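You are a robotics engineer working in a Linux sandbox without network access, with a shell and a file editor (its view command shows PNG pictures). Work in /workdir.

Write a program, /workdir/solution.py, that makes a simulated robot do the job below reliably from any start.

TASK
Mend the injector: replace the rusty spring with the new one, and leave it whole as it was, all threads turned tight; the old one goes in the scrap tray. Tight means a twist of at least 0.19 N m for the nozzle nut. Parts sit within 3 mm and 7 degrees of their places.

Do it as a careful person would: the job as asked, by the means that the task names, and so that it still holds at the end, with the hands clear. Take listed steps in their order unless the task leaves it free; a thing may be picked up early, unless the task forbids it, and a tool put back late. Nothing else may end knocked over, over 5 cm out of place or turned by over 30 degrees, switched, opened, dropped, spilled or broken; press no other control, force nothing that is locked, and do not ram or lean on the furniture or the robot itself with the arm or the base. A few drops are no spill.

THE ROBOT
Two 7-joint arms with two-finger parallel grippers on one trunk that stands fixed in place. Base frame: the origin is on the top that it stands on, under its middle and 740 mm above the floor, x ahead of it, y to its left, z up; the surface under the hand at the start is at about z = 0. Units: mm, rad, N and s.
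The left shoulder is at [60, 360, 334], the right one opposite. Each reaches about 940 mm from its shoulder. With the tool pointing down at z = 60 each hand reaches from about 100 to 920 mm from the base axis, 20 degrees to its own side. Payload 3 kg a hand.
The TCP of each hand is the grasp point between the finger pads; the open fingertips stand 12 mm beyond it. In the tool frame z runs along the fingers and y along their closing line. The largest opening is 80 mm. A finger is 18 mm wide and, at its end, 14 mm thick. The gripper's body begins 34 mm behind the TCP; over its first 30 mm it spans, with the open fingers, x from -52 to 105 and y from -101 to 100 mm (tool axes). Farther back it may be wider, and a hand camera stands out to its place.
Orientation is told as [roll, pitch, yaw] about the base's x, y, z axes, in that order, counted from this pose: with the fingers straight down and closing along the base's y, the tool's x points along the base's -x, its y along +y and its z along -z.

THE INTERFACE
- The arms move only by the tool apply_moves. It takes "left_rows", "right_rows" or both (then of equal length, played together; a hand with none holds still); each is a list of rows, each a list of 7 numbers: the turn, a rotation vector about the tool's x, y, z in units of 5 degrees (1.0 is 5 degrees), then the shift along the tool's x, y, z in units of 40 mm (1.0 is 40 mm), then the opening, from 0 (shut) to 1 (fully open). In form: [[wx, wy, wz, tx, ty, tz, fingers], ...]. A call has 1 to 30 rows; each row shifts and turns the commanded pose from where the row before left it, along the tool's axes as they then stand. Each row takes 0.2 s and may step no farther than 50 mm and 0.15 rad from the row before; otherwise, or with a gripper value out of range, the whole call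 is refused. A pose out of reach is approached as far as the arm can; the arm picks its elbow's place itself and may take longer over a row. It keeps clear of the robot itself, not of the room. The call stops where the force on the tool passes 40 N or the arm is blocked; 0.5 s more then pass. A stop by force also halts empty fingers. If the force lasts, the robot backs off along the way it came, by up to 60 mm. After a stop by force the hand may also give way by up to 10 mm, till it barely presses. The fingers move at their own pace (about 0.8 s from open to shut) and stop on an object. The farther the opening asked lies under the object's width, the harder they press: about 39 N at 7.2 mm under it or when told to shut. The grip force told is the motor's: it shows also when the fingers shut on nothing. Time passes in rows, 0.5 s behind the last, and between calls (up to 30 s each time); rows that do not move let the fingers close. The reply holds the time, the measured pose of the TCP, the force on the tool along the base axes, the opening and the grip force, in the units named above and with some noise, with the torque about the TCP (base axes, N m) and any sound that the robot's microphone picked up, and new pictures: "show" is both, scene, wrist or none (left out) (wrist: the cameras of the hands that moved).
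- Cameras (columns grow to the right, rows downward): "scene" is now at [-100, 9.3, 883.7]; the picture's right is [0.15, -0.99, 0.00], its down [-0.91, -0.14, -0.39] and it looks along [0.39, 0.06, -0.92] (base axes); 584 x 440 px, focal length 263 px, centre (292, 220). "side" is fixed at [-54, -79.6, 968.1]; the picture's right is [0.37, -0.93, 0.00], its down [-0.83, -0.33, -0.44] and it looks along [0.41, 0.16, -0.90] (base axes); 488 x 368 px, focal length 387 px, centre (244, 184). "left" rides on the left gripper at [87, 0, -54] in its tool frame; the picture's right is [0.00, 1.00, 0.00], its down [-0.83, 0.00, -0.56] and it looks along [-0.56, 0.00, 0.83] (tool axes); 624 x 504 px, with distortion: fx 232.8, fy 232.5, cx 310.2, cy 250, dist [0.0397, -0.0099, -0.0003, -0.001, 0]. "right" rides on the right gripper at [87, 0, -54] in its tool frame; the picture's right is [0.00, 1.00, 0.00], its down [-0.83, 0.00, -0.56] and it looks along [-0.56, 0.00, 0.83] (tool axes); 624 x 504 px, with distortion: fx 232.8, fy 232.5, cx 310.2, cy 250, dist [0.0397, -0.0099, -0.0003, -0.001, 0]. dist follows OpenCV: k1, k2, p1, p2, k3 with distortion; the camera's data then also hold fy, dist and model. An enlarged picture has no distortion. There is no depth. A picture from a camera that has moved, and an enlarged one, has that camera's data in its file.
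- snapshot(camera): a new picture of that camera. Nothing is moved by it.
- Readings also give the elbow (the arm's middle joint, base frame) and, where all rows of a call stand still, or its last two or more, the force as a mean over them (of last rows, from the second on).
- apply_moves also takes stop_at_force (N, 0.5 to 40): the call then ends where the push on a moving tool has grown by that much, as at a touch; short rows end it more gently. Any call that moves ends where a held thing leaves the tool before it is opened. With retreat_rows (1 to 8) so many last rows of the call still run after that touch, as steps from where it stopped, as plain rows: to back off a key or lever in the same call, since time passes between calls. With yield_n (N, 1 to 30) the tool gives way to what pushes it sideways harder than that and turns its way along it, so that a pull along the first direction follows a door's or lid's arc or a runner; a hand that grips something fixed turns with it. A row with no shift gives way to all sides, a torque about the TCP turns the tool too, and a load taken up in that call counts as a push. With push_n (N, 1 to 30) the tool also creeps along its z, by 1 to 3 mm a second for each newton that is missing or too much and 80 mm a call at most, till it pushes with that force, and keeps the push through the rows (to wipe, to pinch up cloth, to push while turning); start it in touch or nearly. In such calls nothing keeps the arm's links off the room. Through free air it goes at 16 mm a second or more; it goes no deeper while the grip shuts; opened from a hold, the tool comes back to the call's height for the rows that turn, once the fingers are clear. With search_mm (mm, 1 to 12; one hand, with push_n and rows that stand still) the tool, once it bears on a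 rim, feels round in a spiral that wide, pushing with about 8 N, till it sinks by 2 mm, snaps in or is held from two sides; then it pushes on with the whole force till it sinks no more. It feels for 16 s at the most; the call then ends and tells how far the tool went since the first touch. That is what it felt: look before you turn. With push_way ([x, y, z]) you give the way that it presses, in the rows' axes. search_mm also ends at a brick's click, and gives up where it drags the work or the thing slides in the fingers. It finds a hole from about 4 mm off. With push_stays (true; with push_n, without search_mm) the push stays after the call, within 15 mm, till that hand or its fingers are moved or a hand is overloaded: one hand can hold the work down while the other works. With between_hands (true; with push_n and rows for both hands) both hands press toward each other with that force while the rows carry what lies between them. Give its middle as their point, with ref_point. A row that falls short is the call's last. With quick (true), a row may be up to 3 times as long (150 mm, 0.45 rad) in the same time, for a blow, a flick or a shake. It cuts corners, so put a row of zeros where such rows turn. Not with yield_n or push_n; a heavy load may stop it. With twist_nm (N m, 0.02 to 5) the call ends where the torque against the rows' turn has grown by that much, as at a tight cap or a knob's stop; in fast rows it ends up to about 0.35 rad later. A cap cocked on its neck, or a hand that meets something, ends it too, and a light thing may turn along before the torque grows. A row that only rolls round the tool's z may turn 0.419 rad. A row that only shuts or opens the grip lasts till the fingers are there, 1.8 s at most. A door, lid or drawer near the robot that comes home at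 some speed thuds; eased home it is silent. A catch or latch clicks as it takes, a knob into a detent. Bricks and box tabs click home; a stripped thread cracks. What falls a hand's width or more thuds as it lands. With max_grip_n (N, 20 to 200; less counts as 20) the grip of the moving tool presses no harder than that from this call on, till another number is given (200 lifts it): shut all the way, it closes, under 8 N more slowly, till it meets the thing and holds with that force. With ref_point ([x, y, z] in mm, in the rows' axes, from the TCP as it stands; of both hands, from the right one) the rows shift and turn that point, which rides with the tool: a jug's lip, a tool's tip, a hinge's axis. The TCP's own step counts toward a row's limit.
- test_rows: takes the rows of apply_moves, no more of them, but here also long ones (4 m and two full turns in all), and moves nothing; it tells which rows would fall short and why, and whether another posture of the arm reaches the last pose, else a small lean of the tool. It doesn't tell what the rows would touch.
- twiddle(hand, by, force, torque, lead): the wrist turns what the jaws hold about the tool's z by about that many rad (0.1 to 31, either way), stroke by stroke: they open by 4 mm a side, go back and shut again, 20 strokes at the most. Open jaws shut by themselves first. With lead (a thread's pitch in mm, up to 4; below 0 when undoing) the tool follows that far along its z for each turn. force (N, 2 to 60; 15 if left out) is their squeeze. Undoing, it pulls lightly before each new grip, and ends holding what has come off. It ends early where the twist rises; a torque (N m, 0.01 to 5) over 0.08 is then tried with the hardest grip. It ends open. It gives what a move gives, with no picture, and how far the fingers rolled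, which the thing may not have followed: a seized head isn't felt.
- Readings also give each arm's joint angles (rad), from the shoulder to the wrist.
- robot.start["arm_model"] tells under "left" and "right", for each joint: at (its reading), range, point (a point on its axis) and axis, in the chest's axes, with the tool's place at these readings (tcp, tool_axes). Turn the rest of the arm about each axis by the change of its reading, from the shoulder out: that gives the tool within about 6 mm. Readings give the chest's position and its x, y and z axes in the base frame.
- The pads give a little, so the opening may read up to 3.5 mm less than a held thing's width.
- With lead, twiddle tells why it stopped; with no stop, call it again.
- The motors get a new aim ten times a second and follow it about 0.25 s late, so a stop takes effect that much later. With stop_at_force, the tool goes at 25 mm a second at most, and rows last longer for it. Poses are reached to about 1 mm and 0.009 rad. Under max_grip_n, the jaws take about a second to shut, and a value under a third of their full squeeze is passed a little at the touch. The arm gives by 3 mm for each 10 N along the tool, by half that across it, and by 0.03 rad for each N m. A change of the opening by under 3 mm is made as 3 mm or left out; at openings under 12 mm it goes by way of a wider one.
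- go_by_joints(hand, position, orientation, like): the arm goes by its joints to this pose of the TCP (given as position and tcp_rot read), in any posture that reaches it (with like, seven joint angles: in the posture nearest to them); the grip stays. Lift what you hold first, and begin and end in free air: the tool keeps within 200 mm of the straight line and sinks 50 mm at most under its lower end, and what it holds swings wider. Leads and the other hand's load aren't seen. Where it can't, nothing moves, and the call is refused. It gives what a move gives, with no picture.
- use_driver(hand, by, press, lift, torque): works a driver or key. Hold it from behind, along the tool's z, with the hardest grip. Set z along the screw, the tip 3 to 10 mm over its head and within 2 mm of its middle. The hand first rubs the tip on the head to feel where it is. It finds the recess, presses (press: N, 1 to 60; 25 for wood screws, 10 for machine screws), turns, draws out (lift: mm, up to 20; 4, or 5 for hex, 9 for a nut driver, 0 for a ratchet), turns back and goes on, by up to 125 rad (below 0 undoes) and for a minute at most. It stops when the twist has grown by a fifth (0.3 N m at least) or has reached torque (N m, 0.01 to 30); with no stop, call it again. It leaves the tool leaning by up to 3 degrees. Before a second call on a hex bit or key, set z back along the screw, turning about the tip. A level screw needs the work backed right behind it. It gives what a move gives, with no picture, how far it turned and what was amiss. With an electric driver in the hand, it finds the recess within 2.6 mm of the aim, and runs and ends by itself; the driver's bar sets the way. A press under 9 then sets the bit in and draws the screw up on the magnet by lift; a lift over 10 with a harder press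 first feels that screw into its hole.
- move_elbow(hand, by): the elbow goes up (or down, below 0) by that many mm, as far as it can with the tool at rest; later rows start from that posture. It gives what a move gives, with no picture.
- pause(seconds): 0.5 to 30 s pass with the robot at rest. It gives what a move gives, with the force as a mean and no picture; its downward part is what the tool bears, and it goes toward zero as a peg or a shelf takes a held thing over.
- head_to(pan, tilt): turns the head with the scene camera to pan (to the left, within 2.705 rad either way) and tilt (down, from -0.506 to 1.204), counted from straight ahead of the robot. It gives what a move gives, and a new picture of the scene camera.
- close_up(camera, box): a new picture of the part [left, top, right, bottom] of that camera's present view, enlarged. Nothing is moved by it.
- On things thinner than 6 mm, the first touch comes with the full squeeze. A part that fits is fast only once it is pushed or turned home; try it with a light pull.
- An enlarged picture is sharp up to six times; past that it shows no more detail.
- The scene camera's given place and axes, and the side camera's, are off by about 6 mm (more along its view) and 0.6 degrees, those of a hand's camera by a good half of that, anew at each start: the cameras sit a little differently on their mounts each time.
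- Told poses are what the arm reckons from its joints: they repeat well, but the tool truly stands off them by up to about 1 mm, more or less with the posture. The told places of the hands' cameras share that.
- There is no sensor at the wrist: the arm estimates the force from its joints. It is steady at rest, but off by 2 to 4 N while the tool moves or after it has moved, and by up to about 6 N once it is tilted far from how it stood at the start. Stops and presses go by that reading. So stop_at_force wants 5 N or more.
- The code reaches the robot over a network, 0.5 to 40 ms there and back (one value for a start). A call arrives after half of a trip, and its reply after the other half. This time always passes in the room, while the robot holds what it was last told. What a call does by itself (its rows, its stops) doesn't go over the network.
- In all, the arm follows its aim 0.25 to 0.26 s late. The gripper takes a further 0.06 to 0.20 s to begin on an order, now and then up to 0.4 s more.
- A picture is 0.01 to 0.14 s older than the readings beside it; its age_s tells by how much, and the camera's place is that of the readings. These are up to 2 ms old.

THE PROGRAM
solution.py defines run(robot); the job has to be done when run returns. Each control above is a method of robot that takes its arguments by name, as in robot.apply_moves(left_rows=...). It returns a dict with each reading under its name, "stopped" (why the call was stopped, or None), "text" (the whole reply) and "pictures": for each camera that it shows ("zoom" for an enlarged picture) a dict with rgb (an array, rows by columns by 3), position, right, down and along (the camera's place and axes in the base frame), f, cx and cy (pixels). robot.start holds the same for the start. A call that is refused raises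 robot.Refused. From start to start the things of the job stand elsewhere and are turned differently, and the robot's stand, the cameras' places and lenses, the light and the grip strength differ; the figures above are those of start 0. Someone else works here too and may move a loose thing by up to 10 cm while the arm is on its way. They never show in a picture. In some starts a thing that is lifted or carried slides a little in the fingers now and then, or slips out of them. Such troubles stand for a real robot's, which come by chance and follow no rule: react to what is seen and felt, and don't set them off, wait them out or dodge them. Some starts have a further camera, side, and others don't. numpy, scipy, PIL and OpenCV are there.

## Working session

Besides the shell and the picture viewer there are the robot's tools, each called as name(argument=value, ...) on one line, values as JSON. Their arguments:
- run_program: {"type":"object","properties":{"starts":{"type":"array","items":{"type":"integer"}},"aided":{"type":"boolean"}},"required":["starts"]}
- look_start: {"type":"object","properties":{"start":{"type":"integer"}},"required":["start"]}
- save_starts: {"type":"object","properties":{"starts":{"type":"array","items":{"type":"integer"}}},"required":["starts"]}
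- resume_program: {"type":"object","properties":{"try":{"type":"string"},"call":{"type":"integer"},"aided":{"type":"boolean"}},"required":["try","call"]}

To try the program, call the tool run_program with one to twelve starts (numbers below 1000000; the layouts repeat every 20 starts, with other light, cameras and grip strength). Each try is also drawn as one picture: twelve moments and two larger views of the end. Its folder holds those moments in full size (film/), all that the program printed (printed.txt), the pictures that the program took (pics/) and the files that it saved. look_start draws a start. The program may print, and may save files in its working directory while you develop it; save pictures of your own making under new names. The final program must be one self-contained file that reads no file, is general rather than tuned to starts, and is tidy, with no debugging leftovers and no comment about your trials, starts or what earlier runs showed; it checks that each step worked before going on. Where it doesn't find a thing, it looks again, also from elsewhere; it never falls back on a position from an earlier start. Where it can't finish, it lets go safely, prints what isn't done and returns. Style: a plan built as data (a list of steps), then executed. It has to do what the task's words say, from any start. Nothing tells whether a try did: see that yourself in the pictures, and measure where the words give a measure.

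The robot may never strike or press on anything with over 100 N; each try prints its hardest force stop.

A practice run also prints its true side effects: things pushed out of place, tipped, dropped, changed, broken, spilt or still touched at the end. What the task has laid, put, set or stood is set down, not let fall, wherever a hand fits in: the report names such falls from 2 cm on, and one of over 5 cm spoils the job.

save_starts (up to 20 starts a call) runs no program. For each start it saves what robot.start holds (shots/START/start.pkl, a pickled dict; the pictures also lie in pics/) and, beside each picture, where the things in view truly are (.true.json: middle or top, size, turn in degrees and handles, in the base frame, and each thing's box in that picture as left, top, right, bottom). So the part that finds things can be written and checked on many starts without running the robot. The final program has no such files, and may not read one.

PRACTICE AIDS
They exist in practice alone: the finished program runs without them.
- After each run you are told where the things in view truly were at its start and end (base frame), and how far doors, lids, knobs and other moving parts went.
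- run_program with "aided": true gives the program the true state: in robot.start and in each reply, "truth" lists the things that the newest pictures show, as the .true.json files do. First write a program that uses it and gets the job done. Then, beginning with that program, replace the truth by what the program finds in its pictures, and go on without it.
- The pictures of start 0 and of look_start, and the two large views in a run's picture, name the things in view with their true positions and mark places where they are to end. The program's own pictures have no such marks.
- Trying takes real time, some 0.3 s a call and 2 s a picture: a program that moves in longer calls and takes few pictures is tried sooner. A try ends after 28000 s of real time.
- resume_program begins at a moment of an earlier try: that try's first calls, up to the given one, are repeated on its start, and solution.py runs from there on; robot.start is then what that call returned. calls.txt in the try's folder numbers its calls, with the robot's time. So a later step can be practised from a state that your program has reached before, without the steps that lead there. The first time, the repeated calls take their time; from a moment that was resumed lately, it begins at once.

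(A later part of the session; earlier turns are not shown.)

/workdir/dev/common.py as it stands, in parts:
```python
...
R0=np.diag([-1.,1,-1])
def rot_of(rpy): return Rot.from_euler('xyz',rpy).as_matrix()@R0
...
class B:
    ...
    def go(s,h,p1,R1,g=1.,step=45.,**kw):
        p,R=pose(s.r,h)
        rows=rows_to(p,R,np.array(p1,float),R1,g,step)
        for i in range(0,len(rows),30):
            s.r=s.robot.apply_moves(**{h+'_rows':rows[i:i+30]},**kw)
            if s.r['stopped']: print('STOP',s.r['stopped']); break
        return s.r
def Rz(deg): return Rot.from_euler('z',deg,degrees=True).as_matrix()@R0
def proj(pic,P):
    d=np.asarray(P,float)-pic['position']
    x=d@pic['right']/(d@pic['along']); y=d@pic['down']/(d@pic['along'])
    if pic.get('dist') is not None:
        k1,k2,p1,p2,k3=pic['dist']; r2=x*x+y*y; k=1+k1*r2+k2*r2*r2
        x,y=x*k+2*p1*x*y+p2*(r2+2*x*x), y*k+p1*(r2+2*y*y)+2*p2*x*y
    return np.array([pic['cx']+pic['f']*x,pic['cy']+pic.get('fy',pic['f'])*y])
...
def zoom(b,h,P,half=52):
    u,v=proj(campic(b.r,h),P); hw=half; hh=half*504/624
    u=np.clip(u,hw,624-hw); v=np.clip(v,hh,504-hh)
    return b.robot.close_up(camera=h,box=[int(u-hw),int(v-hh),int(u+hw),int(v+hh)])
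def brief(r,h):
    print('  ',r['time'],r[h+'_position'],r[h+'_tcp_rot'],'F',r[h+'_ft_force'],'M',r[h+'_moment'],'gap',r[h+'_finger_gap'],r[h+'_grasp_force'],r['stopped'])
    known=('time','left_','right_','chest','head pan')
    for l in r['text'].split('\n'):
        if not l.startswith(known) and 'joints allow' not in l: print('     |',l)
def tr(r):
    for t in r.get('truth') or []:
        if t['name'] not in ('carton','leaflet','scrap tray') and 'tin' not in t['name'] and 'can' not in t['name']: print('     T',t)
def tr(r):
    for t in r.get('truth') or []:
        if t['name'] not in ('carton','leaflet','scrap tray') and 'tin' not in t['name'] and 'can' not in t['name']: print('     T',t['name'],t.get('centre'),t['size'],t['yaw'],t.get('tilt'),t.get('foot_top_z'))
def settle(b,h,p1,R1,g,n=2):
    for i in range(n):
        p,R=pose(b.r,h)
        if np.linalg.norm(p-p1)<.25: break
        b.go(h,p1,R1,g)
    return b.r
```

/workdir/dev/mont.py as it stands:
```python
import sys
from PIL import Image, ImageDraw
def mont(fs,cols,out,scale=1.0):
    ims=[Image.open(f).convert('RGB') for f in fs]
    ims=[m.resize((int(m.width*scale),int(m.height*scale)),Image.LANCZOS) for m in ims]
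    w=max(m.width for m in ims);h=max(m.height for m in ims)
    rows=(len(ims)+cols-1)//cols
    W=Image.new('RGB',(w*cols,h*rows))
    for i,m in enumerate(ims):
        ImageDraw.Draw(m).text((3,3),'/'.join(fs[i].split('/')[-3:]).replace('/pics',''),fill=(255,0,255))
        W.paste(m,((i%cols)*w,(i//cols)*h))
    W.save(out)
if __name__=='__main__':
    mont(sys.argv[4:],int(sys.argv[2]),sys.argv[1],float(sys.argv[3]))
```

resume_program(try="005_start0", call=15, aided=true)

```text
start 0: the program crashed; ended at 249 s after 20 calls; force stops 1, the hardest at 40 N; side effects: inj nozzle is still touched; picture: runs/006_start0/film.png
truly, at the start (base frame, mm): new spring middle [203.0, 97.0, 15.0], turned -98.0 degrees; nozzle nut middle [255.0, 80.0, 126.0], turned -90.0 degrees; scrap tray top [311.0, -98.0, 4.0], turned 152.0 degrees; leaflet middle [555.0, 79.0, 133.0], turned -86.0 degrees; carton middle [521.0, 456.0, 28.0], turned -88.0 degrees; carton middle [532.0, -281.0, 23.0], turned -93.0 degrees; grease tin middle [640.0, -268.0, 30.0], turned -89.0 degrees; cleaner spray can middle [623.0, 555.0, 100.0], turned -94.0 degrees; lapping tin middle [628.0, 467.0, 23.0], turned -91.0 degrees; scrap tray middle [311.0, -98.0, 14.0], turned 152.0 degrees; carton middle [525.0, 559.0, 23.0], turned -95.0 degrees; carton middle [525.0, -390.0, 20.0], turned -95.0 degrees
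truly, at the end (base frame, mm): new spring middle [203.0, 97.0, 15.0], turned -98.0 degrees; spring seat middle [254.0, 79.0, 135.0], turned -91.0 degrees; spring cage middle [254.0, 79.0, 120.0], turned -89.0 degrees; nozzle middle [367.0, 99.0, 91.0], turned -89.0 degrees; nozzle nut middle [384.0, 11.0, 41.0], turned 91.0 degrees; scrap tray top [311.0, -98.0, 4.0], turned 152.0 degrees; leaflet middle [555.0, 79.0, 133.0], turned -86.0 degrees; scrap tray middle [311.0, -98.0, 14.0], turned 152.0 degrees; carton middle [532.0, -281.0, 23.0], turned -93.0 degrees; grease tin middle [640.0, -268.0, 30.0], turned -89.0 degrees; carton middle [521.0, 456.0, 28.0], turned -88.0 degrees; carton middle [525.0, -390.0, 20.0], turned -95.0 degrees
   226.6 [384.6, 9.2, 82.5] [0.0, 0.002, -0.007] F [0.4, 0.3, -1.6] M [-0.05, 0.04, 0.21] gap 37.1 19.9 None
STOP stopped in row 9 (left hand): the force on the tool changed by as much as was asked; the commanded pose now lies on the row's line, as far along as the tool got
   229.0 [385.0, 10.6, 75.0] [0.002, 0.002, -0.007] F [-0.2, -0.5, -0.3] M [0.0, 0.05, 0.11] gap 37.1 19.9 stopped in row 9 (left hand): the force on the tool changed by as much as was asked; the commanded pose now lies on the row's line, as far along as the tool got
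     | stopped in row 9 (left hand): the force on the tool changed by as much as was asked; the commanded pose now lies on the row's line, as far along as the tool got
   239.8 [254.9, 80.7, 155.7] [0.002, 0.0, -0.003] F [-0.2, -1.1, 0.0] M [-0.14, -0.18, 0.23] gap 27.3 18.6 None
   243.6 [255.0, 80.5, 217.1] [0.002, 0.0, -0.003] F [0.5, 0.2, -2.5] M [-0.12, 0.05, -0.09] gap 25.7 18.9 None
     T new spring [203.0, 97.0, 15.0] [20.0, 19.0, 30.0] -98.0 0 [0.0, 30.0]
     T spring seat [255.0, 80.0, 135.0] [20.0, 20.0, 30.0] -91.0 0 [120.0, 150.0]
     T spring cage [255.0, 80.0, 120.0] [28.0, 28.0, 48.0] -89.0 0 [96.0, 144.0]
     T nozzle [255.0, 80.0, 225.0] [26.0, 26.0, 39.0] -89.0 1 [205.0, 245.0]
     T nozzle nut [384.0, 11.0, 41.0] [37.0, 37.0, 81.0] 91.0 0 [0.0, 81.0]
STOP stopped in row 10 (left hand): the force on the tool passed its limit at 40 N (the readings are from after the stop); the commanded pose is now the measured one
   248.6 [366.4, 98.8, 83.9] [0.0, 0.007, 0.002] F [0.9, 1.4, -0.3] M [-0.1, 0.0, 0.07] gap 25.7 18.9 stopped in row 10 (left hand): the force on the tool passed its limit at 40 N (the readings are from after the stop); the commanded pose is now the measured one
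     | stops so far: 1, the hardest at 40 N
     | stopped in row 10 (left hand): the force on the tool passed its limit at 40 N (the readings are from after the stop); the commanded pose is now the measured one
Traceback (most recent call last):
  File "solution.py", line 74, in run
    take(156,.6); park(365,100,13)
                  ~~~~^^^^^^^^^^^^
  File "solution.py", line 61, in park
    assert abs(r[h+'_position'][2]-z-8)<4
           ^^^^^^^^^^^^^^^^^^^^^^^^^^^^^^
AssertionError
```

```bash
cd /workdir; cat > dev/geo.py <<'EOF'
import json,numpy as np,cv2
from PIL import Image
def load(f):
    f=f.replace('.png','').replace('.json','')
    d=json.load(open(f+'.json'))
    for k in ('position','right','down','along','dist'):
        if k in d: d[k]=np.array(d[k],float)
    d['rgb']=np.array(Image.open(f+'.png').convert('RGB'))
    return d
def ray(pic,uv):
    x=(uv[0]-pic['cx'])/pic['f']; y=(uv[1]-pic['cy'])/pic.get('fy',pic['f'])
    if pic.get('dist') is not None:
        x,y=cv2.undistortPoints(np.array([[[x,y]]]),np.eye(3),pic['dist'])[0,0]
    d=pic['along']+x*pic['right']+y*pic['down']; return d/np.linalg.norm(d)
def onz(pic,uv,z):
    d=ray(pic,uv); return pic['position']+d*(z-pic['position'][2])/d[2]
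def tri(*pv):
    A=np.zeros((3,3));b=np.zeros(3)
    for pic,uv in pv:
        d=ray(pic,uv);M=np.eye(3)-np.outer(d,d);A+=M;b+=M@pic['position']
    return np.linalg.solve(A,b)
EOF
python3 -c "
import sys; sys.path.insert(0,'dev')
from geo import *
a=load('runs/002_start0/pics/008_left'); b=load('runs/002_start0/pics/006_zoom'); c=load('runs/003_start0/pics/007_left');d=load('start0/pics/000_left')
print(tri((a,(488/1.2,(821-604)/1.2)),(b,((891-748)/1.2,41/1.2)),(c,(392/.9,(706-453)/.9)),(d,(252,41))))
"
cat runs/006_start0/calls.txt | tail -14
```

```text
[354.39165688 223.50254246   4.71370171]
22 232.4 s apply_moves
23 233.9 s apply_moves
24 234.8 s apply_moves
25 234.8 s close_up
26 236.7 s apply_moves
27 237.4 s apply_moves
28 238.1 s apply_moves
29 238.1 s close_up
30 239.8 s apply_moves
31 243.6 s apply_moves
32 243.6 s close_up
33 244.5 s apply_moves
34 246.2 s apply_moves
35 248.6 s apply_moves
```

```bash
cd /workdir; cat dev/common.py > solution.py; cat >> solution.py <<'EOF'
def run(robot):
    b=B(robot); h='left'
    def park(x,y,z):
        r=b.go(h,[x,y,290],R0,g=0,step=25)
        r=b.go(h,[x,y,z+8],R0,g=0,step=25); brief(r,h)
        assert abs(r[h+'_position'][2]-z-8)<4
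        r=b.go(h,[x,y,z-6],R0,g=0,step=1,stop_at_force=6); print(r[h+'_position'])
        r=b.r=robot.apply_moves(left_rows=[[0,0,0,0,0,0,.7]])
        r=b.go(h,[x,y,z+70],R0,g=.7,step=30); zoom(b,h,[x,y,z/2],70)
        r=b.go(h,[x,y,250],R0,g=.7,step=30)
    def take(z,g):
        r=b.go(h,[255,80,230],R0,g=g,step=30)
        r=b.go(h,[255,80,z+50],R0,g=g,step=20); zoom(b,h,[255,80,z-5],60); 
        r=b.go(h,[255,80,z],R0,g=g,step=8); settle(b,h,np.array([255,80,z]),R0,g); zoom(b,h,[255,80,z-5],80)
        r=b.r=robot.apply_moves(left_rows=[[0,0,0,0,0,0,0]],max_grip_n=20); brief(r,h)
        r=b.go(h,[255,80,z+60],R0,g=0,step=4,show='wrist'); brief(r,h); tr(r); zoom(b,h,[255,80,z+50],80)
        r=b.go(h,[255,80,250],R0,g=0,step=20)
    park(330,370,13)
    take(136,.6); park(410,340,40)
    r=b.go(h,[255,80,230],R0,g=.6,step=30)
    r=b.go(h,[255,80,180],R0,g=.6,step=20,show='wrist'); zoom(b,h,[255,80,125],60); tr(r)
    Rt=Rot.from_euler('y',-35,degrees=True).as_matrix()@R0
    r=b.go(h,[235,80,170],Rt,g=1,step=30)
    zoom(b,h,[255,80,120],70)
    r=b.go(h,[255,80,230],R0,g=.6,step=30)
    r=b.go(h,[354,223,230],R0,g=.6,step=30)
    r=b.go(h,[354,223,80],R0,g=.6,step=30); zoom(b,h,[354,223,8],70)
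    r=b.go(h,[354,223,80],Rz(-60),g=.6,step=30); zoom(b,h,[354,223,8],70)
    r=b.go(h,[354,223,230],R0,g=.6,step=30)
EOF
```

```text
(no output)
```

resume_program(try="006_start0", call=33, aided=true)

```text
start 0: the program ran to its end; ended at 298 s after 37 calls; force stops 1, the hardest at 40 N; side effects: none; picture: runs/007_start0/film.png
truly, at the start (base frame, mm): new spring middle [203.0, 97.0, 15.0], turned -98.0 degrees; nozzle nut middle [255.0, 80.0, 126.0], turned -90.0 degrees; scrap tray top [311.0, -98.0, 4.0], turned 152.0 degrees; leaflet middle [555.0, 79.0, 133.0], turned -86.0 degrees; carton middle [521.0, 456.0, 28.0], turned -88.0 degrees; carton middle [532.0, -281.0, 23.0], turned -93.0 degrees; grease tin middle [640.0, -268.0, 30.0], turned -89.0 degrees; cleaner spray can middle [623.0, 555.0, 100.0], turned -94.0 degrees; lapping tin middle [628.0, 467.0, 23.0], turned -91.0 degrees; scrap tray middle [311.0, -98.0, 14.0], turned 152.0 degrees; carton middle [525.0, 559.0, 23.0], turned -95.0 degrees; carton middle [525.0, -390.0, 20.0], turned -95.0 degrees
truly, at the end (base frame, mm): new spring middle [203.0, 97.0, 15.0], turned -98.0 degrees; spring seat middle [255.0, 80.0, 135.0], turned -90.0 degrees; spring cage middle [409.0, 340.0, 24.0], turned -89.0 degrees; nozzle middle [331.0, 370.0, 20.0], turned -89.0 degrees; nozzle nut middle [384.0, 11.0, 41.0], turned 91.0 degrees; rusty spring middle [255.0, 80.0, 111.0], turned -90.0 degrees; scrap tray top [311.0, -98.0, 4.0], turned 152.0 degrees; leaflet middle [555.0, 79.0, 133.0], turned -86.0 degrees; carton middle [521.0, 456.0, 28.0], turned -88.0 degrees; carton middle [532.0, -281.0, 23.0], turned -93.0 degrees; grease tin middle [640.0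, -268.0, 30.0], turned -89.0 degrees; scrap tray middle [311.0, -98.0, 14.0], turned 152.0 degrees; lapping tin middle [628.0, 467.0, 23.0], turned -91.0 degrees; carton middle [525.0, 559.0, 23.0], turned -95.0 degrees; cleaner spray can middle [623.0, 555.0, 100.0], turned -94.0 degrees; carton middle [525.0, -390.0, 20.0], turned -95.0 degrees
   250.7 [331.6, 369.5, 20.9] [0.0, -0.002, -0.003] F [-1.1, 1.1, 0.9] M [-0.07, -0.09, 0.17] gap 25.7 19.5 None
STOP stopped in row 12 (left hand): the force on the tool passed its limit at 40 N (the readings are from after the stop); the commanded pose is now the measured one
[330.3, 369.7, 12.2]
   266.5 [254.8, 80.0, 135.1] [-0.005, 0.0, 0.0] F [-0.4, 0.6, 1.2] M [-0.11, -0.09, 0.23] gap 27.9 18.8 None
     | stops so far: 1, the hardest at 40 N
   270.2 [255.3, 80.8, 196.3] [0.004, 0.002, 0.0] F [0.1, 0.5, -1.8] M [-0.12, -0.07, -0.03] gap 28.1 19.5 None
     | stops so far: 1, the hardest at 40 N
     T new spring [203.0, 97.0, 15.0] [20.0, 19.0, 30.0] -98.0 0 [0.0, 30.0]
     T spring seat [255.0, 80.0, 135.0] [20.0, 20.0, 30.0] -90.0 0 [120.0, 150.0]
     T spring cage [255.0, 81.0, 181.0] [28.0, 28.0, 48.0] -89.0 0 [157.0, 205.0]
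     T nozzle [331.0, 370.0, 20.0] [26.0, 26.0, 39.0] -89.0 0 [0.0, 39.0]
     T nozzle nut [384.0, 11.0, 41.0] [37.0, 37.0, 81.0] 91.0 0 [0.0, 81.0]
     T rusty spring [255.0, 80.0, 111.0] [20.0, 19.0, 30.0] -90.0 0 [96.0, 126.0]
   276.9 [410.9, 339.8, 47.3] [0.0, -0.005, -0.002] F [1.0, 1.2, -1.0] M [-0.11, 0.04, 0.16] gap 28.1 20.5 None
     | stops so far: 1, the hardest at 40 N
STOP stopped in row 12 (left hand): the force on the tool changed by as much as was asked; the commanded pose now lies on the row's line, as far along as the tool got
[409.4, 339.5, 39.1]
     T new spring [203.0, 97.0, 15.0] [20.0, 19.0, 30.0] -98.0 0 [0.0, 30.0]
     T spring seat [255.0, 80.0, 135.0] [20.0, 20.0, 30.0] -90.0 0 [120.0, 150.0]
     T spring cage [409.0, 340.0, 24.0] [28.0, 28.0, 48.0] -89.0 0 [0.0, 48.0]
     T nozzle [331.0, 370.0, 20.0] [26.0, 26.0, 39.0] -89.0 0 [0.0, 39.0]
     T nozzle nut [384.0, 11.0, 41.0] [37.0, 37.0, 81.0] 91.0 0 [0.0, 81.0]
     T rusty spring [255.0, 80.0, 111.0] [20.0, 19.0, 30.0] -90.0 0 [96.0, 126.0]
```

```bash
cd /workdir/runs/007_start0/pics; ls *_zoom.png; python3 /workdir/dev/mont.py /tmp/m.png 3 0.9 $(ls *_zoom.png | tail -9)
```

```text
050_zoom.png
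055_zoom.png
059_zoom.png
062_zoom.png
070_zoom.png
074_zoom.png
076_zoom.png
081_zoom.png
083_zoom.png
```

View /tmp/m.png

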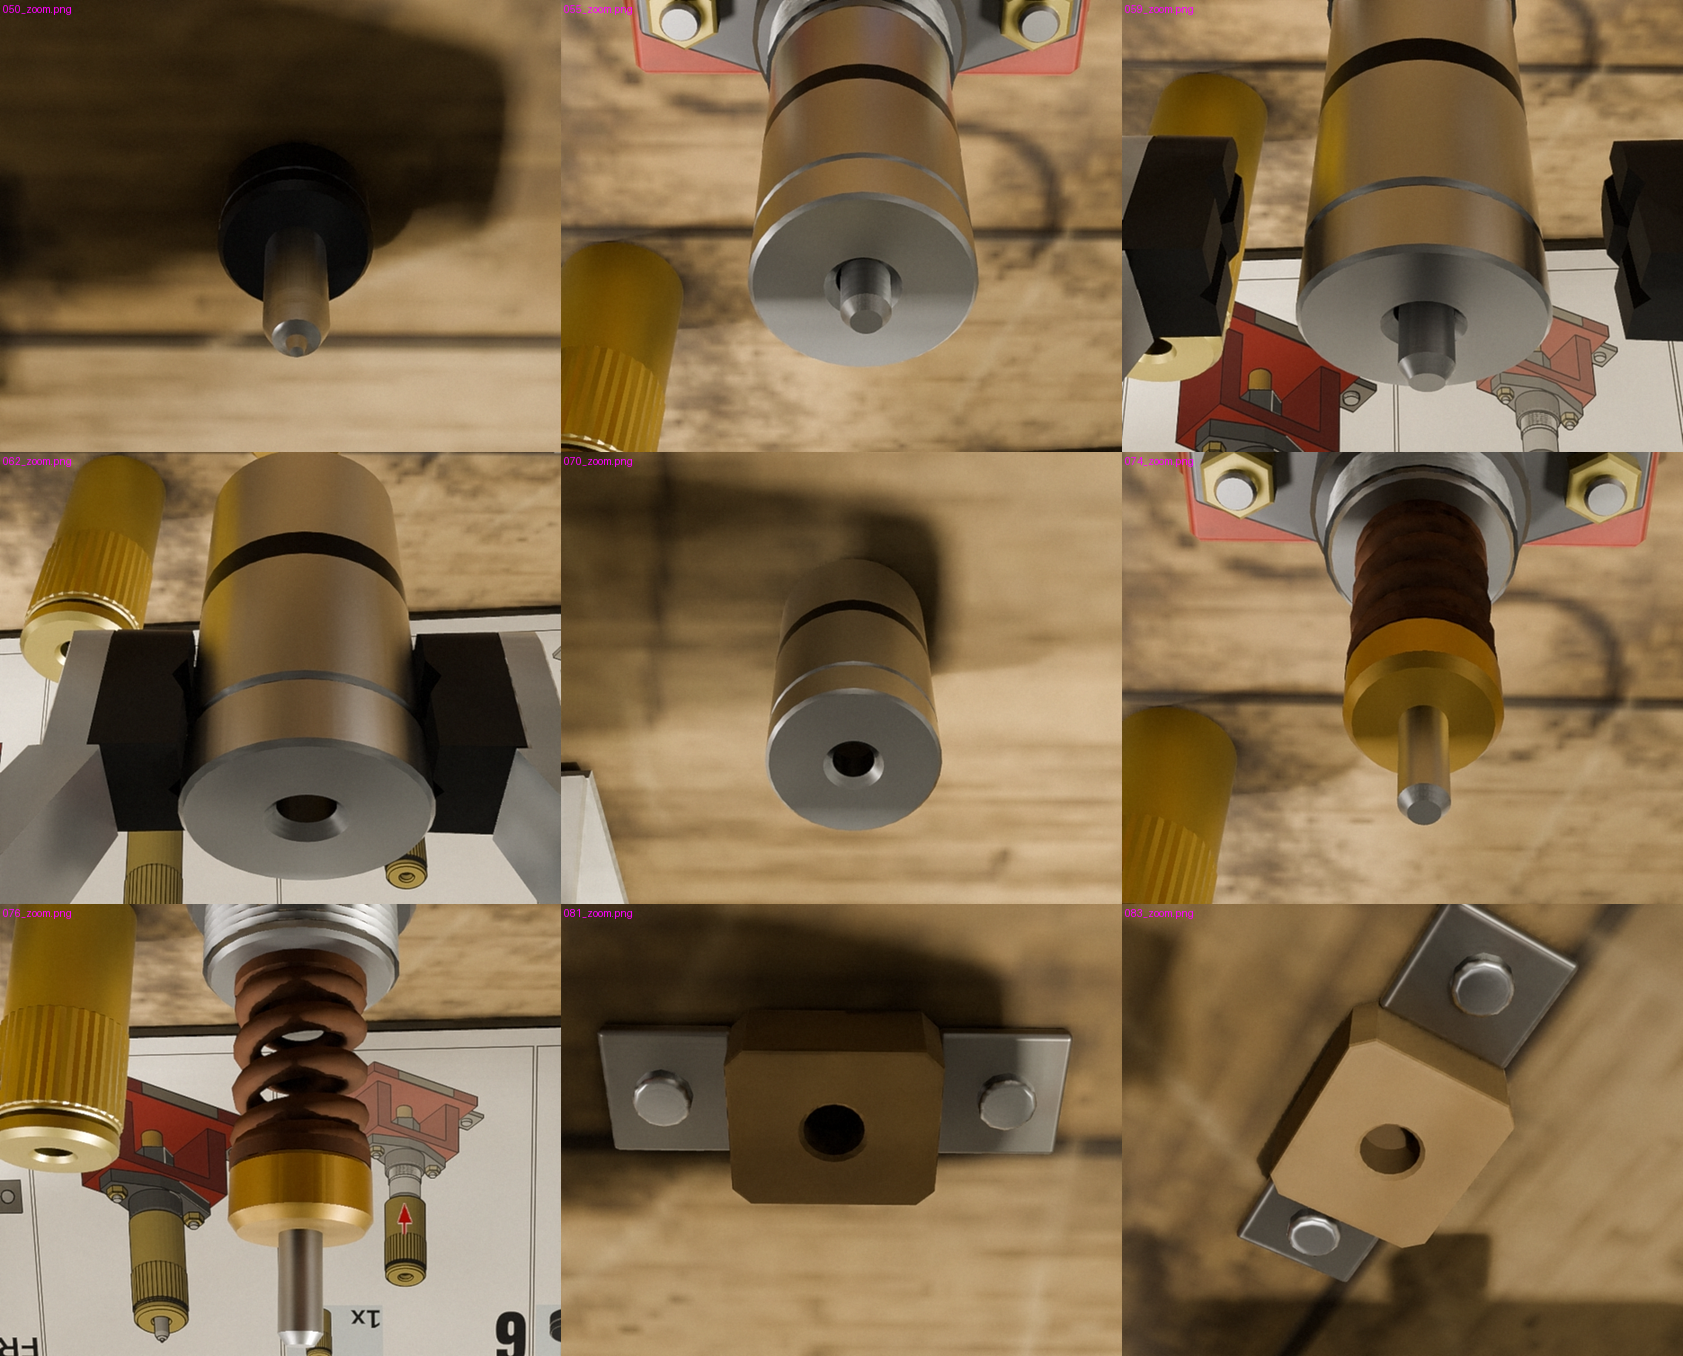

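```bash
cd /workdir; tail -3 runs/007_start0/calls.txt; cat >> dev/common.py <<'EOF'
def szoom(b,P,half=60,cam='scene'):
    pic=b.robot.start['pictures'][cam] if not hasattr(b,'scene') else b.scene
    u,v=proj(pic,P); hh=half*440/584
    return b.robot.close_up(camera=cam,box=[int(max(0,u-half)),int(max(0,v-hh)),int(min(584,u+half)),int(min(440,v+hh))])
EOF
cat dev/common.py > solution.py; cat >> solution.py <<'EOF'
def run(robot):
    b=B(robot); h='left'
    def take(z,g):
        r=b.go(h,[255,80,230],R0,g=g,step=30)
        r=b.go(h,[255,80,z+50],R0,g=g,step=20); zoom(b,h,[255,80,z-5],60); 
        r=b.go(h,[255,80,z],R0,g=g,step=8); settle(b,h,np.array([255,80,z]),R0,g)
        r=b.r=robot.apply_moves(left_rows=[[0,0,0,0,0,0,0]],max_grip_n=20); brief(r,h)
        r=b.go(h,[255,80,z+60],R0,g=0,step=4,show='wrist'); brief(r,h); tr(r); zoom(b,h,[255,80,z+55],80)
        r=b.go(h,[255,80,250],R0,g=0,step=20)
    take(139,.6)
    r=b.go(h,[354,223,230],R0,g=0,step=30)
    r=b.go(h,[354,223,45],R0,g=0,step=20); settle(b,h,np.array([354,223,45]),R0,0); zoom(b,h,[354,223,25],80)
    r=b.go(h,[354,223,20],R0,g=0,step=1,stop_at_force=6); brief(r,h)
    r=b.r=robot.apply_moves(left_rows=[[0,0,0,0,0,0,.6]])
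    r=b.go(h,[354,223,80],R0,g=.6,step=20,show='wrist'); tr(r); zoom(b,h,[354,223,20],60)
    r=b.go(h,[354,223,230],R0,g=.6,step=30)
    take(118,.6)
    r=b.go(h,[311,-98,230],R0,g=0,step=30)
    r=b.go(h,[311,-98,100],R0,g=0,step=30); zoom(b,h,[311,-98,20],150)
    r=b.go(h,[311,-98,230],R0,g=0,step=30)
    r=b.go(h,[255,80,230],R0,g=0,step=30)
    r=b.go(h,[255,80,150],R0,g=0,step=30); zoom(b,h,[255,80,100],60)
    Rt=Rot.from_euler('y',-35,degrees=True).as_matrix()@R0
    r=b.go(h,[235,80,160],Rt,g=0,step=30,show='wrist')
    zoom(b,h,[255,80,90],70)
    r=b.go(h,[255,80,300],R0,g=0,step=30)
EOF
```

```text
68 295.9 s apply_moves
69 296.0 s close_up
70 298.1 s apply_moves
```

resume_program(try="007_start0", call=70, aided=true)

```text
start 0: the program ran to its end; ended at 349 s after 40 calls; force stops 1, the hardest at 40 N; side effects: inj spring old is still touched; picture: runs/008_start0/film.png
truly, at the start (base frame, mm): new spring middle [203.0, 97.0, 15.0], turned -98.0 degrees; nozzle nut middle [255.0, 80.0, 126.0], turned -90.0 degrees; scrap tray top [311.0, -98.0, 4.0], turned 152.0 degrees; leaflet middle [555.0, 79.0, 133.0], turned -86.0 degrees; carton middle [521.0, 456.0, 28.0], turned -88.0 degrees; carton middle [532.0, -281.0, 23.0], turned -93.0 degrees; grease tin middle [640.0, -268.0, 30.0], turned -89.0 degrees; cleaner spray can middle [623.0, 555.0, 100.0], turned -94.0 degrees; lapping tin middle [628.0, 467.0, 23.0], turned -91.0 degrees; scrap tray middle [311.0, -98.0, 14.0], turned 152.0 degrees; carton middle [525.0, 559.0, 23.0], turned -95.0 degrees; carton middle [525.0, -390.0, 20.0], turned -95.0 degrees
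truly, at the end (base frame, mm): new spring middle [203.0, 97.0, 15.0], turned -98.0 degrees; spring seat middle [350.0, 220.0, 23.0], turned -90.0 degrees; spring cage middle [409.0, 340.0, 24.0], turned -89.0 degrees; nozzle middle [331.0, 370.0, 20.0], turned -89.0 degrees; nozzle nut middle [384.0, 11.0, 41.0], turned 91.0 degrees; rusty spring middle [255.0, 80.0, 292.0], turned -90.0 degrees; scrap tray top [311.0, -98.0, 4.0], turned 152.0 degrees; leaflet middle [555.0, 79.0, 133.0], turned -86.0 degrees; scrap tray middle [311.0, -98.0, 14.0], turned 152.0 degrees; carton middle [532.0, -281.0, 23.0], turned -93.0 degrees; grease tin middle [640.0, -268.0, 30.0], turned -89.0 degrees; carton middle [525.0, -390.0, 20.0], turned -95.0 degrees
] gap 19.0 17.4 None
     | stops so far: 1, the hardest at 40 N
   310.0 [254.7, 79.7, 199.7] [0.003, 0.0, 0.004] F [-0.1, 0.2, -0.6] M [-0.1, -0.15, 0.12] gap 19.0 18.6 None
     | stops so far: 1, the hardest at 40 N
     T new spring [203.0, 97.0, 15.0] [20.0, 19.0, 30.0] -98.0 0 [0.0, 30.0]
     T spring seat [255.0, 80.0, 196.0] [20.0, 20.0, 30.0] -90.0 0 [181.0, 211.0]
     T spring cage [409.0, 340.0, 24.0] [28.0, 28.0, 48.0] -89.0 0 [0.0, 48.0]
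     T nozzle [331.0, 370.0, 20.0] [26.0, 26.0, 39.0] -89.0 0 [0.0, 39.0]
     T nozzle nut [384.0, 11.0, 41.0] [37.0, 37.0, 81.0] 91.0 0 [0.0, 81.0]
     T rusty spring [255.0, 80.0, 111.0] [20.0, 19.0, 30.0] -90.0 0 [96.0, 126.0]
STOP stopped in row 15 (left hand): the force on the tool changed by as much as was asked; the commanded pose now lies on the row's line, as far along as the tool got
   320.3 [354.0, 222.6, 32.9] [0.004, -0.002, 0.0] F [0.9, -1.4, 1.6] M [0.03, 0.03, 0.22] gap 19.0 18.2 stopped in row 15 (left hand): the force on the tool changed by as much as was asked; the commanded pose now lies on the row's line, as far along as the tool got
     | stops so far: 1, the hardest at 40 N
     | stopped in row 15 (left hand): the force on the tool changed by as much as was asked; the commanded pose now lies on the row's line, as far along as the tool got
     T new spring [203.0, 97.0, 15.0] [20.0, 19.0, 30.0] -98.0 0 [0.0, 30.0]
     T spring seat [350.0, 220.0, 23.0] [20.0, 20.0, 30.0] -90.0 0 [8.0, 38.0]
     T spring cage [409.0, 340.0, 24.0] [28.0, 28.0, 48.0] -89.0 0 [0.0, 48.0]
     T nozzle [331.0, 370.0, 20.0] [26.0, 26.0, 39.0] -89.0 0 [0.0, 39.0]
     T nozzle nut [384.0, 11.0, 41.0] [37.0, 37.0, 81.0] 91.0 0 [0.0, 81.0]
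   332.7 [255.2, 79.7, 117.9] [-0.004, 0.0, 0.003] F [-0.7, 0.8, 0.3] M [-0.14, -0.17, 0.1] gap 20.0 19.4 None
     | stops so far: 1, the hardest at 40 N
   336.4 [254.9, 79.5, 178.5] [0.005, 0.0, 0.001] F [1.5, 0.3, -1.2] M [-0.05, 0.12, -0.18] gap 20.0 19.8 None
     | stops so far: 1, the hardest at 40 N
     T new spring [203.0, 97.0, 15.0] [20.0, 19.0, 30.0] -98.0 0 [0.0, 30.0]
     T spring seat [350.0, 220.0, 23.0] [20.0, 20.0, 30.0] -90.0 0 [8.0, 38.0]
     T spring cage [409.0, 340.0, 24.0] [28.0, 28.0, 48.0] -89.0 0 [0.0, 48.0]
     T nozzle [331.0, 370.0, 20.0] [26.0, 26.0, 39.0] -89.0 0 [0.0, 39.0]
     T nozzle nut [384.0, 11.0, 41.0] [37.0, 37.0, 81.0] 91.0 0 [0.0, 81.0]
     T rusty spring [255.0, 80.0, 171.0] [20.0, 19.0, 30.0] -90.0 0 [156.0, 186.0]
```

```bash
cd /workdir/runs/008_start0/pics; ls *_zoom.png | tail -9; python3 /workdir/dev/mont.py /tmp/m.png 4 0.75 $(ls *_zoom.png | tail -8)
```

```text
088_zoom.png
095_zoom.png
101_zoom.png
106_zoom.png
110_zoom.png
116_zoom.png
121_zoom.png
125_zoom.png
127_zoom.png
```

View /tmp/m.png

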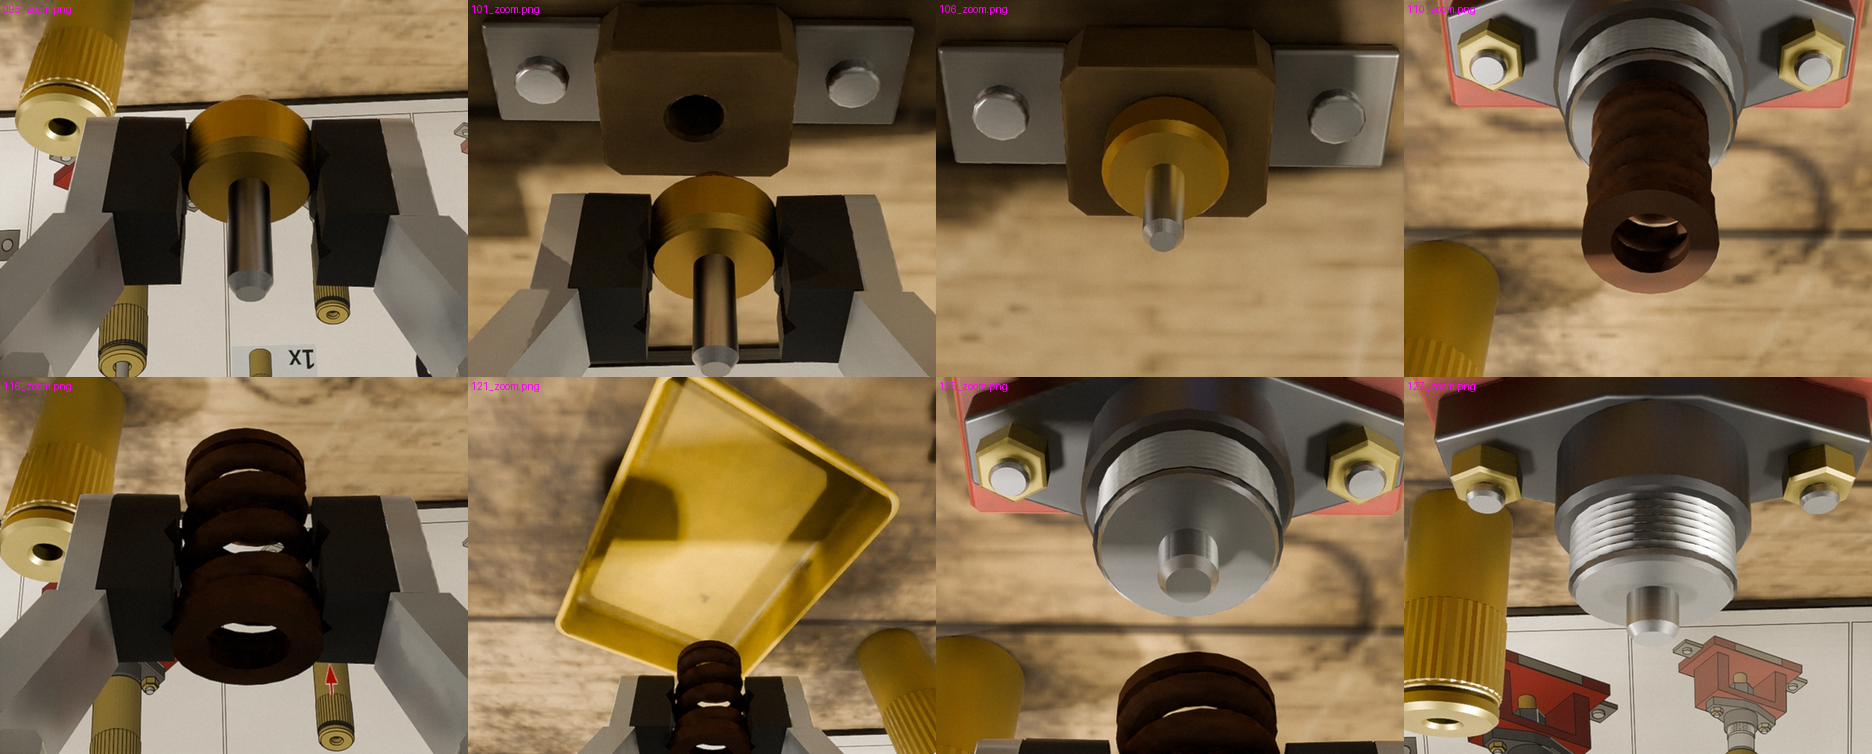

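```bash
cd /workdir; cat dev/common.py > solution.py; cat >> solution.py <<'EOF'
import json
def run(robot):
    b=B(robot); h='left'
    b.go('right',[450,-550,400],R0)
    r=robot.head_to(pan=0.1,tilt=0.8); b.scene=r['pictures']['scene']
    P=np.array([450,-60,430.]); 
    v=P+[0,60,0]-b.scene['position']; v[1]=0; v/=np.linalg.norm(v)
    z=np.array([0,-1.,0]); out=[]
    P[1]=b.scene['position'][1]-30
    for i,(x,g) in enumerate([(-v,1),(np.cross(v,z),1),(np.cross(v,z),.3)]):
        R=np.column_stack([x,np.cross(z,x),z])
        r=b.go(h,P,R,g=g); r=b.go(h,P,R,g=g); brief(r,h)
        out.append([r['left_position'],r['left_tcp_rot']])
        szoom(b,P-z*70,65)
    json.dump(out,open('poses.json','w'))
    print(robot.test_rows(left_rows=[[0,0,0,0,0,-30,1]])['text'])
    print(robot.test_rows(left_rows=[[0,0,0,0,0,1,1]]))
EOF
```

```text
(no output)
```

run_program(starts=[2], aided=true)

```text
start 2: the program ran to its end; ended at 13 s after 13 calls; force stops 0; side effects: none; picture: runs/009_start2/film.png
truly, at the start (base frame, mm): new spring middle [766.0, -77.0, 15.0], turned 95.0 degrees; nozzle middle [595.0, -130.0, 164.0], turned 90.0 degrees; nozzle nut middle [595.0, -130.0, 126.0], turned 90.0 degrees; scrap tray top [521.0, 12.0, 4.0], turned 55.0 degrees; scrap tray middle [521.0, 12.0, 14.0], turned 55.0 degrees; leaflet middle [309.0, -225.0, 133.0], turned 93.0 degrees; carton middle [318.0, 231.0, 23.0], turned 87.0 degrees
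truly, at the end (base frame, mm): new spring middle [766.0, -77.0, 15.0], turned 95.0 degrees; nozzle middle [595.0, -130.0, 164.0], turned 90.0 degrees; nozzle nut middle [595.0, -130.0, 126.0], turned 90.0 degrees; scrap tray top [521.0, 12.0, 4.0], turned 55.0 degrees; cleaner spray can middle [227.0, -605.0, 100.0], turned 86.0 degrees; carton middle [329.0, -506.0, 28.0], turned 92.0 degrees; carton middle [325.0, -610.0, 23.0], turned 85.0 degrees; leaflet middle [309.0, -225.0, 133.0], turned 93.0 degrees; scrap tray middle [521.0, 12.0, 14.0], turned 55.0 degrees; carton middle [318.0, -708.0, 23.0], turned 87.0 degrees; lapping tin middle [222.0, -517.0, 23.0], turned 89.0 degrees; test fluid tin middle [219.0, -704.0, 48.0], turned 94.0 degrees
   7.6 [450.0, -21.1, 429.7] [-1.571, 0.738, -0.004] F [5.8, -5.1, -1.3] M [-0.42, 0.28, -0.78] gap 80.0 0.1 None
   11.2 [449.8, -21.4, 430.1] [-1.564, -0.826, -0.004] F [4.1, -6.4, -1.4] M [-0.31, 0.1, -0.49] gap 80.0 0.0 None
   13.2 [450.3, -21.4, 429.7] [-1.574, -0.834, 0.005] F [4.1, -6.8, -0.3] M [-0.24, 0.09, -0.55] gap 23.8 0.0 None
left hand would fall short: row 1 (row 1: the arm is stretched; short by 380.0 mm and 0.0 rad; no clear posture reaches the last pose from here)
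{'stopped': None, 'text': 'every row is in reach', 'every row is in reach': '', 'truth': [{'name': 'new spring', 'centre': [766.0, -77.0, 15.0], 'size': [20.0, 19.0, 30.0], 'yaw': 95.0, 'tilt': 0, 'foot_top_z': [0.0, 30.0]}, {'name': 'nozzle', 'centre': [595.0, -130.0, 164.0], 'size': [26.0, 26.0, 39.0], 'yaw': 90.0, 'tilt': 0, 'foot_top_z': [144.0, 183.0]}, {'name': 'nozzle nut', 'centre': [595.0, -130.0, 126.0], 'size': [37.0, 37.0, 81.0], 'yaw': 90.0, 'tilt': 0, 'foot_top_z': [85.0, 166.0]}, {'name': 'scrap tray', 'top': [521.0, 12.0, 4.0], 'size': [120.0, 90.0], 'yaw': 55.0}, {'name': 'cleaner spray can', 'centre': [227.0, -605.0, 100.0], 'size': [62.0, 62.0, 200.0], 'yaw': 86.0, 'tilt': 0, 'foot_top_z': [0.0, 200.0]}, {'name': 'carton', 'centre': [329.0, -506.0, 28.0], 'size': [90.0, 55.0, 55.0], 'yaw': 92.0, 'tilt': 0, 'foot_top_z': [0.0, 55.0]}, {'name': 'carton', 'centre': [325.0, -610.0, 23.0], 'size': [70.0, 55.0, 45.0], 'yaw': 85.0, 'tilt': 0, 'foot_top_z': [0.0, 45.0]}, {'name': 'leaflet', 'centre': [309.0, -225.0, 133.0], 'size': [420.0, 193.0, 265.0], 'yaw': 93.0, 'tilt': 0, 'foot_top_z': [0.0, 265.0]}, {'name': 'scrap tray', 'centre': [521.0, 12.0, 14.0], 'size': [130.0, 100.0, 28.0], 'yaw': 55.0, 'tilt': 0, 'foot_top_z': [0.0, 28.0]}, {'name': 'carton', 'centre': [318.0, -708.0, 23.0], 'size': [80.0, 55.0, 45.0], 'yaw': 87.0, 'tilt': 0, 'foot_top_z': [0.0, 45.0]}, {'name': 'lapping tin', 'centre': [222.0, -517.0, 23.0], 'size': [62.0, 62.0, 45.0], 'yaw': 89.0, 'tilt': 0, 'foot_top_z': [0.0, 45.0]}, {'name': 'test fluid tin', 'centre': [219.0, -704.0, 48.0], 'size': [86.0, 86.0, 95.0], 'yaw': 94.0, 'tilt': 0, 'foot_top_z': [0.0, 95.0]}], 'pictures': {}}
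```

```bash
cd /workdir; cat > /tmp/a.py <<'EOF'
import sys; sys.path.insert(0,'/workdir/dev')
from geo import *; from common import *
import glob
ps=json.load(open('runs/009_start2/poses.json')); fs=sorted(glob.glob('runs/009_start2/pics/*zoom.png'))
outs=[]
for i,(f,(p,o)) in enumerate(zip(fs,ps)):
    pic=load(f); R=rot_of(o); p=np.array(p)
    S=2.2
    a=np.arange(-130,130,1/S); z=np.arange(-270,30,1/S)
    A,Z=np.meshgrid(a,z)
    ax=R[:,1] if i==0 else R[:,0]
    P=p+A[...,None]*ax+Z[...,None]*R[:,2]
    d=P-pic['position']; u=pic['cx']+pic['f']*(d@pic['right'])/(d@pic['along']); v=pic['cy']+pic['f']*(d@pic['down'])/(d@pic['along'])
    im=cv2.remap(pic['rgb'],u.astype('f4'),v.astype('f4'),cv2.INTER_LINEAR)
    for t in range(-120,121,20):
        x=int((t+130)*S); cv2.line(im,(x,0),(x,im.shape[0]),(0,255,255) if t else (255,0,0),1); cv2.putText(im,str(t),(x-12,12),0,.35,(255,0,0),1)
    for t in range(-260,21,20):
        y=int((t+270)*S); cv2.line(im,(0,y),(im.shape[1],y),(0,255,255) if t else (255,0,0),1); cv2.putText(im,str(t),(0,y),0,.35,(255,0,0),1)
    outs.append(im); print(R.T@(pic['position']-p))
Image.fromarray(np.hstack(outs)).save('/tmp/m.png')
EOF
python3 /tmp/a.py
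```

```text
[712.6339998   -1.94256865 -27.59617293]
[   2.99791176 -711.9338453   -32.73701949]
[  -2.7753527  -712.75338402  -30.34684476]
```

View /tmp/m.png

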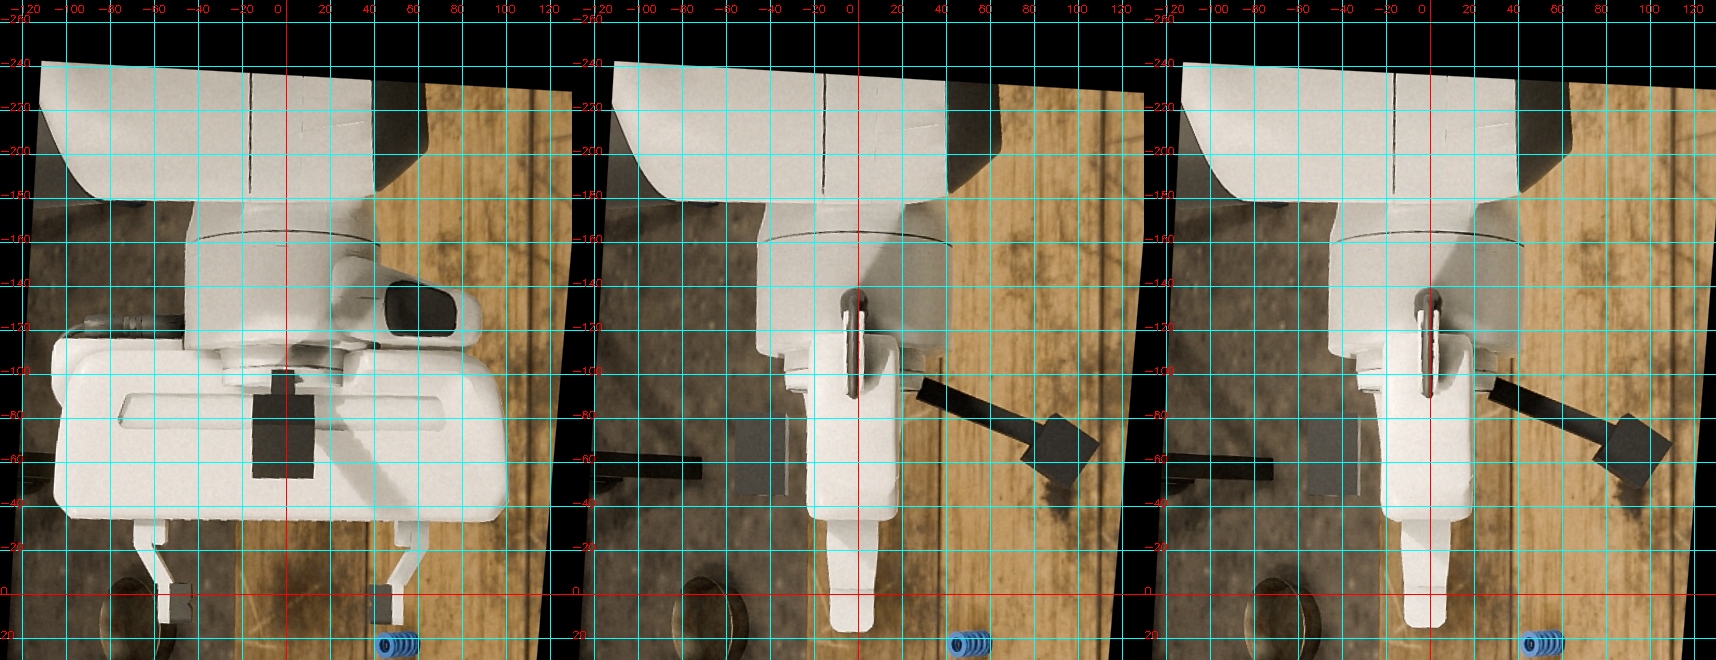

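```bash
cd /workdir; cat dev/common.py > solution.py; cat >> solution.py <<'EOF'
import json,pickle
def run(robot):
    b=B(robot); h='left'
    def save(n,r): pickle.dump({k:v for k,v in r.items()},open(n+'.pkl','wb'))
    save('s',robot.start)
    b.go('right',[450,-550,400],R0)
    r=robot.head_to(pan=0.1,tilt=0.8); b.scene=r['pictures']['scene']
    P=np.array([450,-60,430.]); 
    v=P+[0,60,0]-b.scene['position']; v[1]=0; v/=np.linalg.norm(v)
    z=np.array([0,-1.,0])
    P[1]=b.scene['position'][1]-30
    for i,(x,g) in enumerate([(np.cross(v,z),1),(v,1)]):
        R=np.column_stack([x,np.cross(z,x),z])
        r=b.go(h,P,R,g=g); brief(r,h)
    szoom(b,P-z*70,65)
    b.go(h,[595,100,400],R0)
    b.go(h,[595,100,150],R0)
    # the right camera looks at the left arm and the stand from the side
    Rs=Rot.from_euler('x',-35,degrees=True).as_matrix().T@Rz(90)
    r=b.go('right',[560,-420,400],Rz(90))
    r=b.go('right',[560,-380,330],Rs,show='both'); brief(r,'right'); save('a',r)
    r=b.go('right',[620,-330,170],Rs,show='both'); save('b',r)
    zoom(b,'right',[595,-130,70],110)
    r=b.go('right',[620,-330,330],Rz(90))
    r=b.go('right',[700,-130,330],Rz(180),show='both'); save('c',r)
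    r=b.go('right',[700,-130,150],Rot.from_euler('y',20,degrees=True).as_matrix()@Rz(180),show='both'); save('d',r); brief(r,'right')
    zoom(b,'right',[595,-130,70],130)
EOF
```

```text
(no output)
```

run_program(starts=[2])

```text
start 2: the program ran to its end; ended at 29 s after 15 calls; force stops 0; side effects: none; picture: runs/010_start2/film.png
truly, at the start (base frame, mm): new spring middle [766.0, -77.0, 15.0], turned 95.0 degrees; nozzle middle [595.0, -130.0, 164.0], turned 90.0 degrees; nozzle nut middle [595.0, -130.0, 126.0], turned 90.0 degrees; scrap tray top [521.0, 12.0, 4.0], turned 55.0 degrees; scrap tray middle [521.0, 12.0, 14.0], turned 55.0 degrees; leaflet middle [309.0, -225.0, 133.0], turned 93.0 degrees; carton middle [318.0, 231.0, 23.0], turned 87.0 degrees
truly, at the end (base frame, mm): new spring middle [766.0, -77.0, 15.0], turned 95.0 degrees; nozzle middle [595.0, -130.0, 164.0], turned 90.0 degrees; nozzle nut middle [595.0, -130.0, 126.0], turned 90.0 degrees; scrap tray top [521.0, 12.0, 4.0], turned 55.0 degrees; scrap tray middle [521.0, 12.0, 14.0], turned 55.0 degrees; carton middle [318.0, 231.0, 23.0], turned 87.0 degrees; carton middle [325.0, 340.0, 20.0], turned 85.0 degrees; leaflet middle [309.0, -225.0, 133.0], turned 93.0 degrees; grease tin middle [210.0, 217.0, 30.0], turned 91.0 degrees
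   7.0 [449.4, -21.4, 430.6] [-1.567, -0.833, 0.0] F [6.4, -5.6, -1.2] M [-0.41, 0.24, -0.89] gap 80.0 0.1 None
   9.8 [450.5, -20.9, 429.3] [1.576, -0.74, 3.138] F [5.1, -7.2, -0.7] M [-0.25, 0.26, -0.62] gap 80.0 0.0 None
   21.0 [559.6, -380.7, 330.0] [-0.002, -0.612, 1.576] F [-2.0, -0.2, -1.4] M [0.16, -0.11, -0.06] gap 80.0 0.1 None
   29.1 [701.3, -130.3, 150.5] [-0.002, -0.349, 3.135] F [-2.1, -1.7, -0.5] M [0.07, -0.23, -0.07] gap 80.0 0.1 None
```

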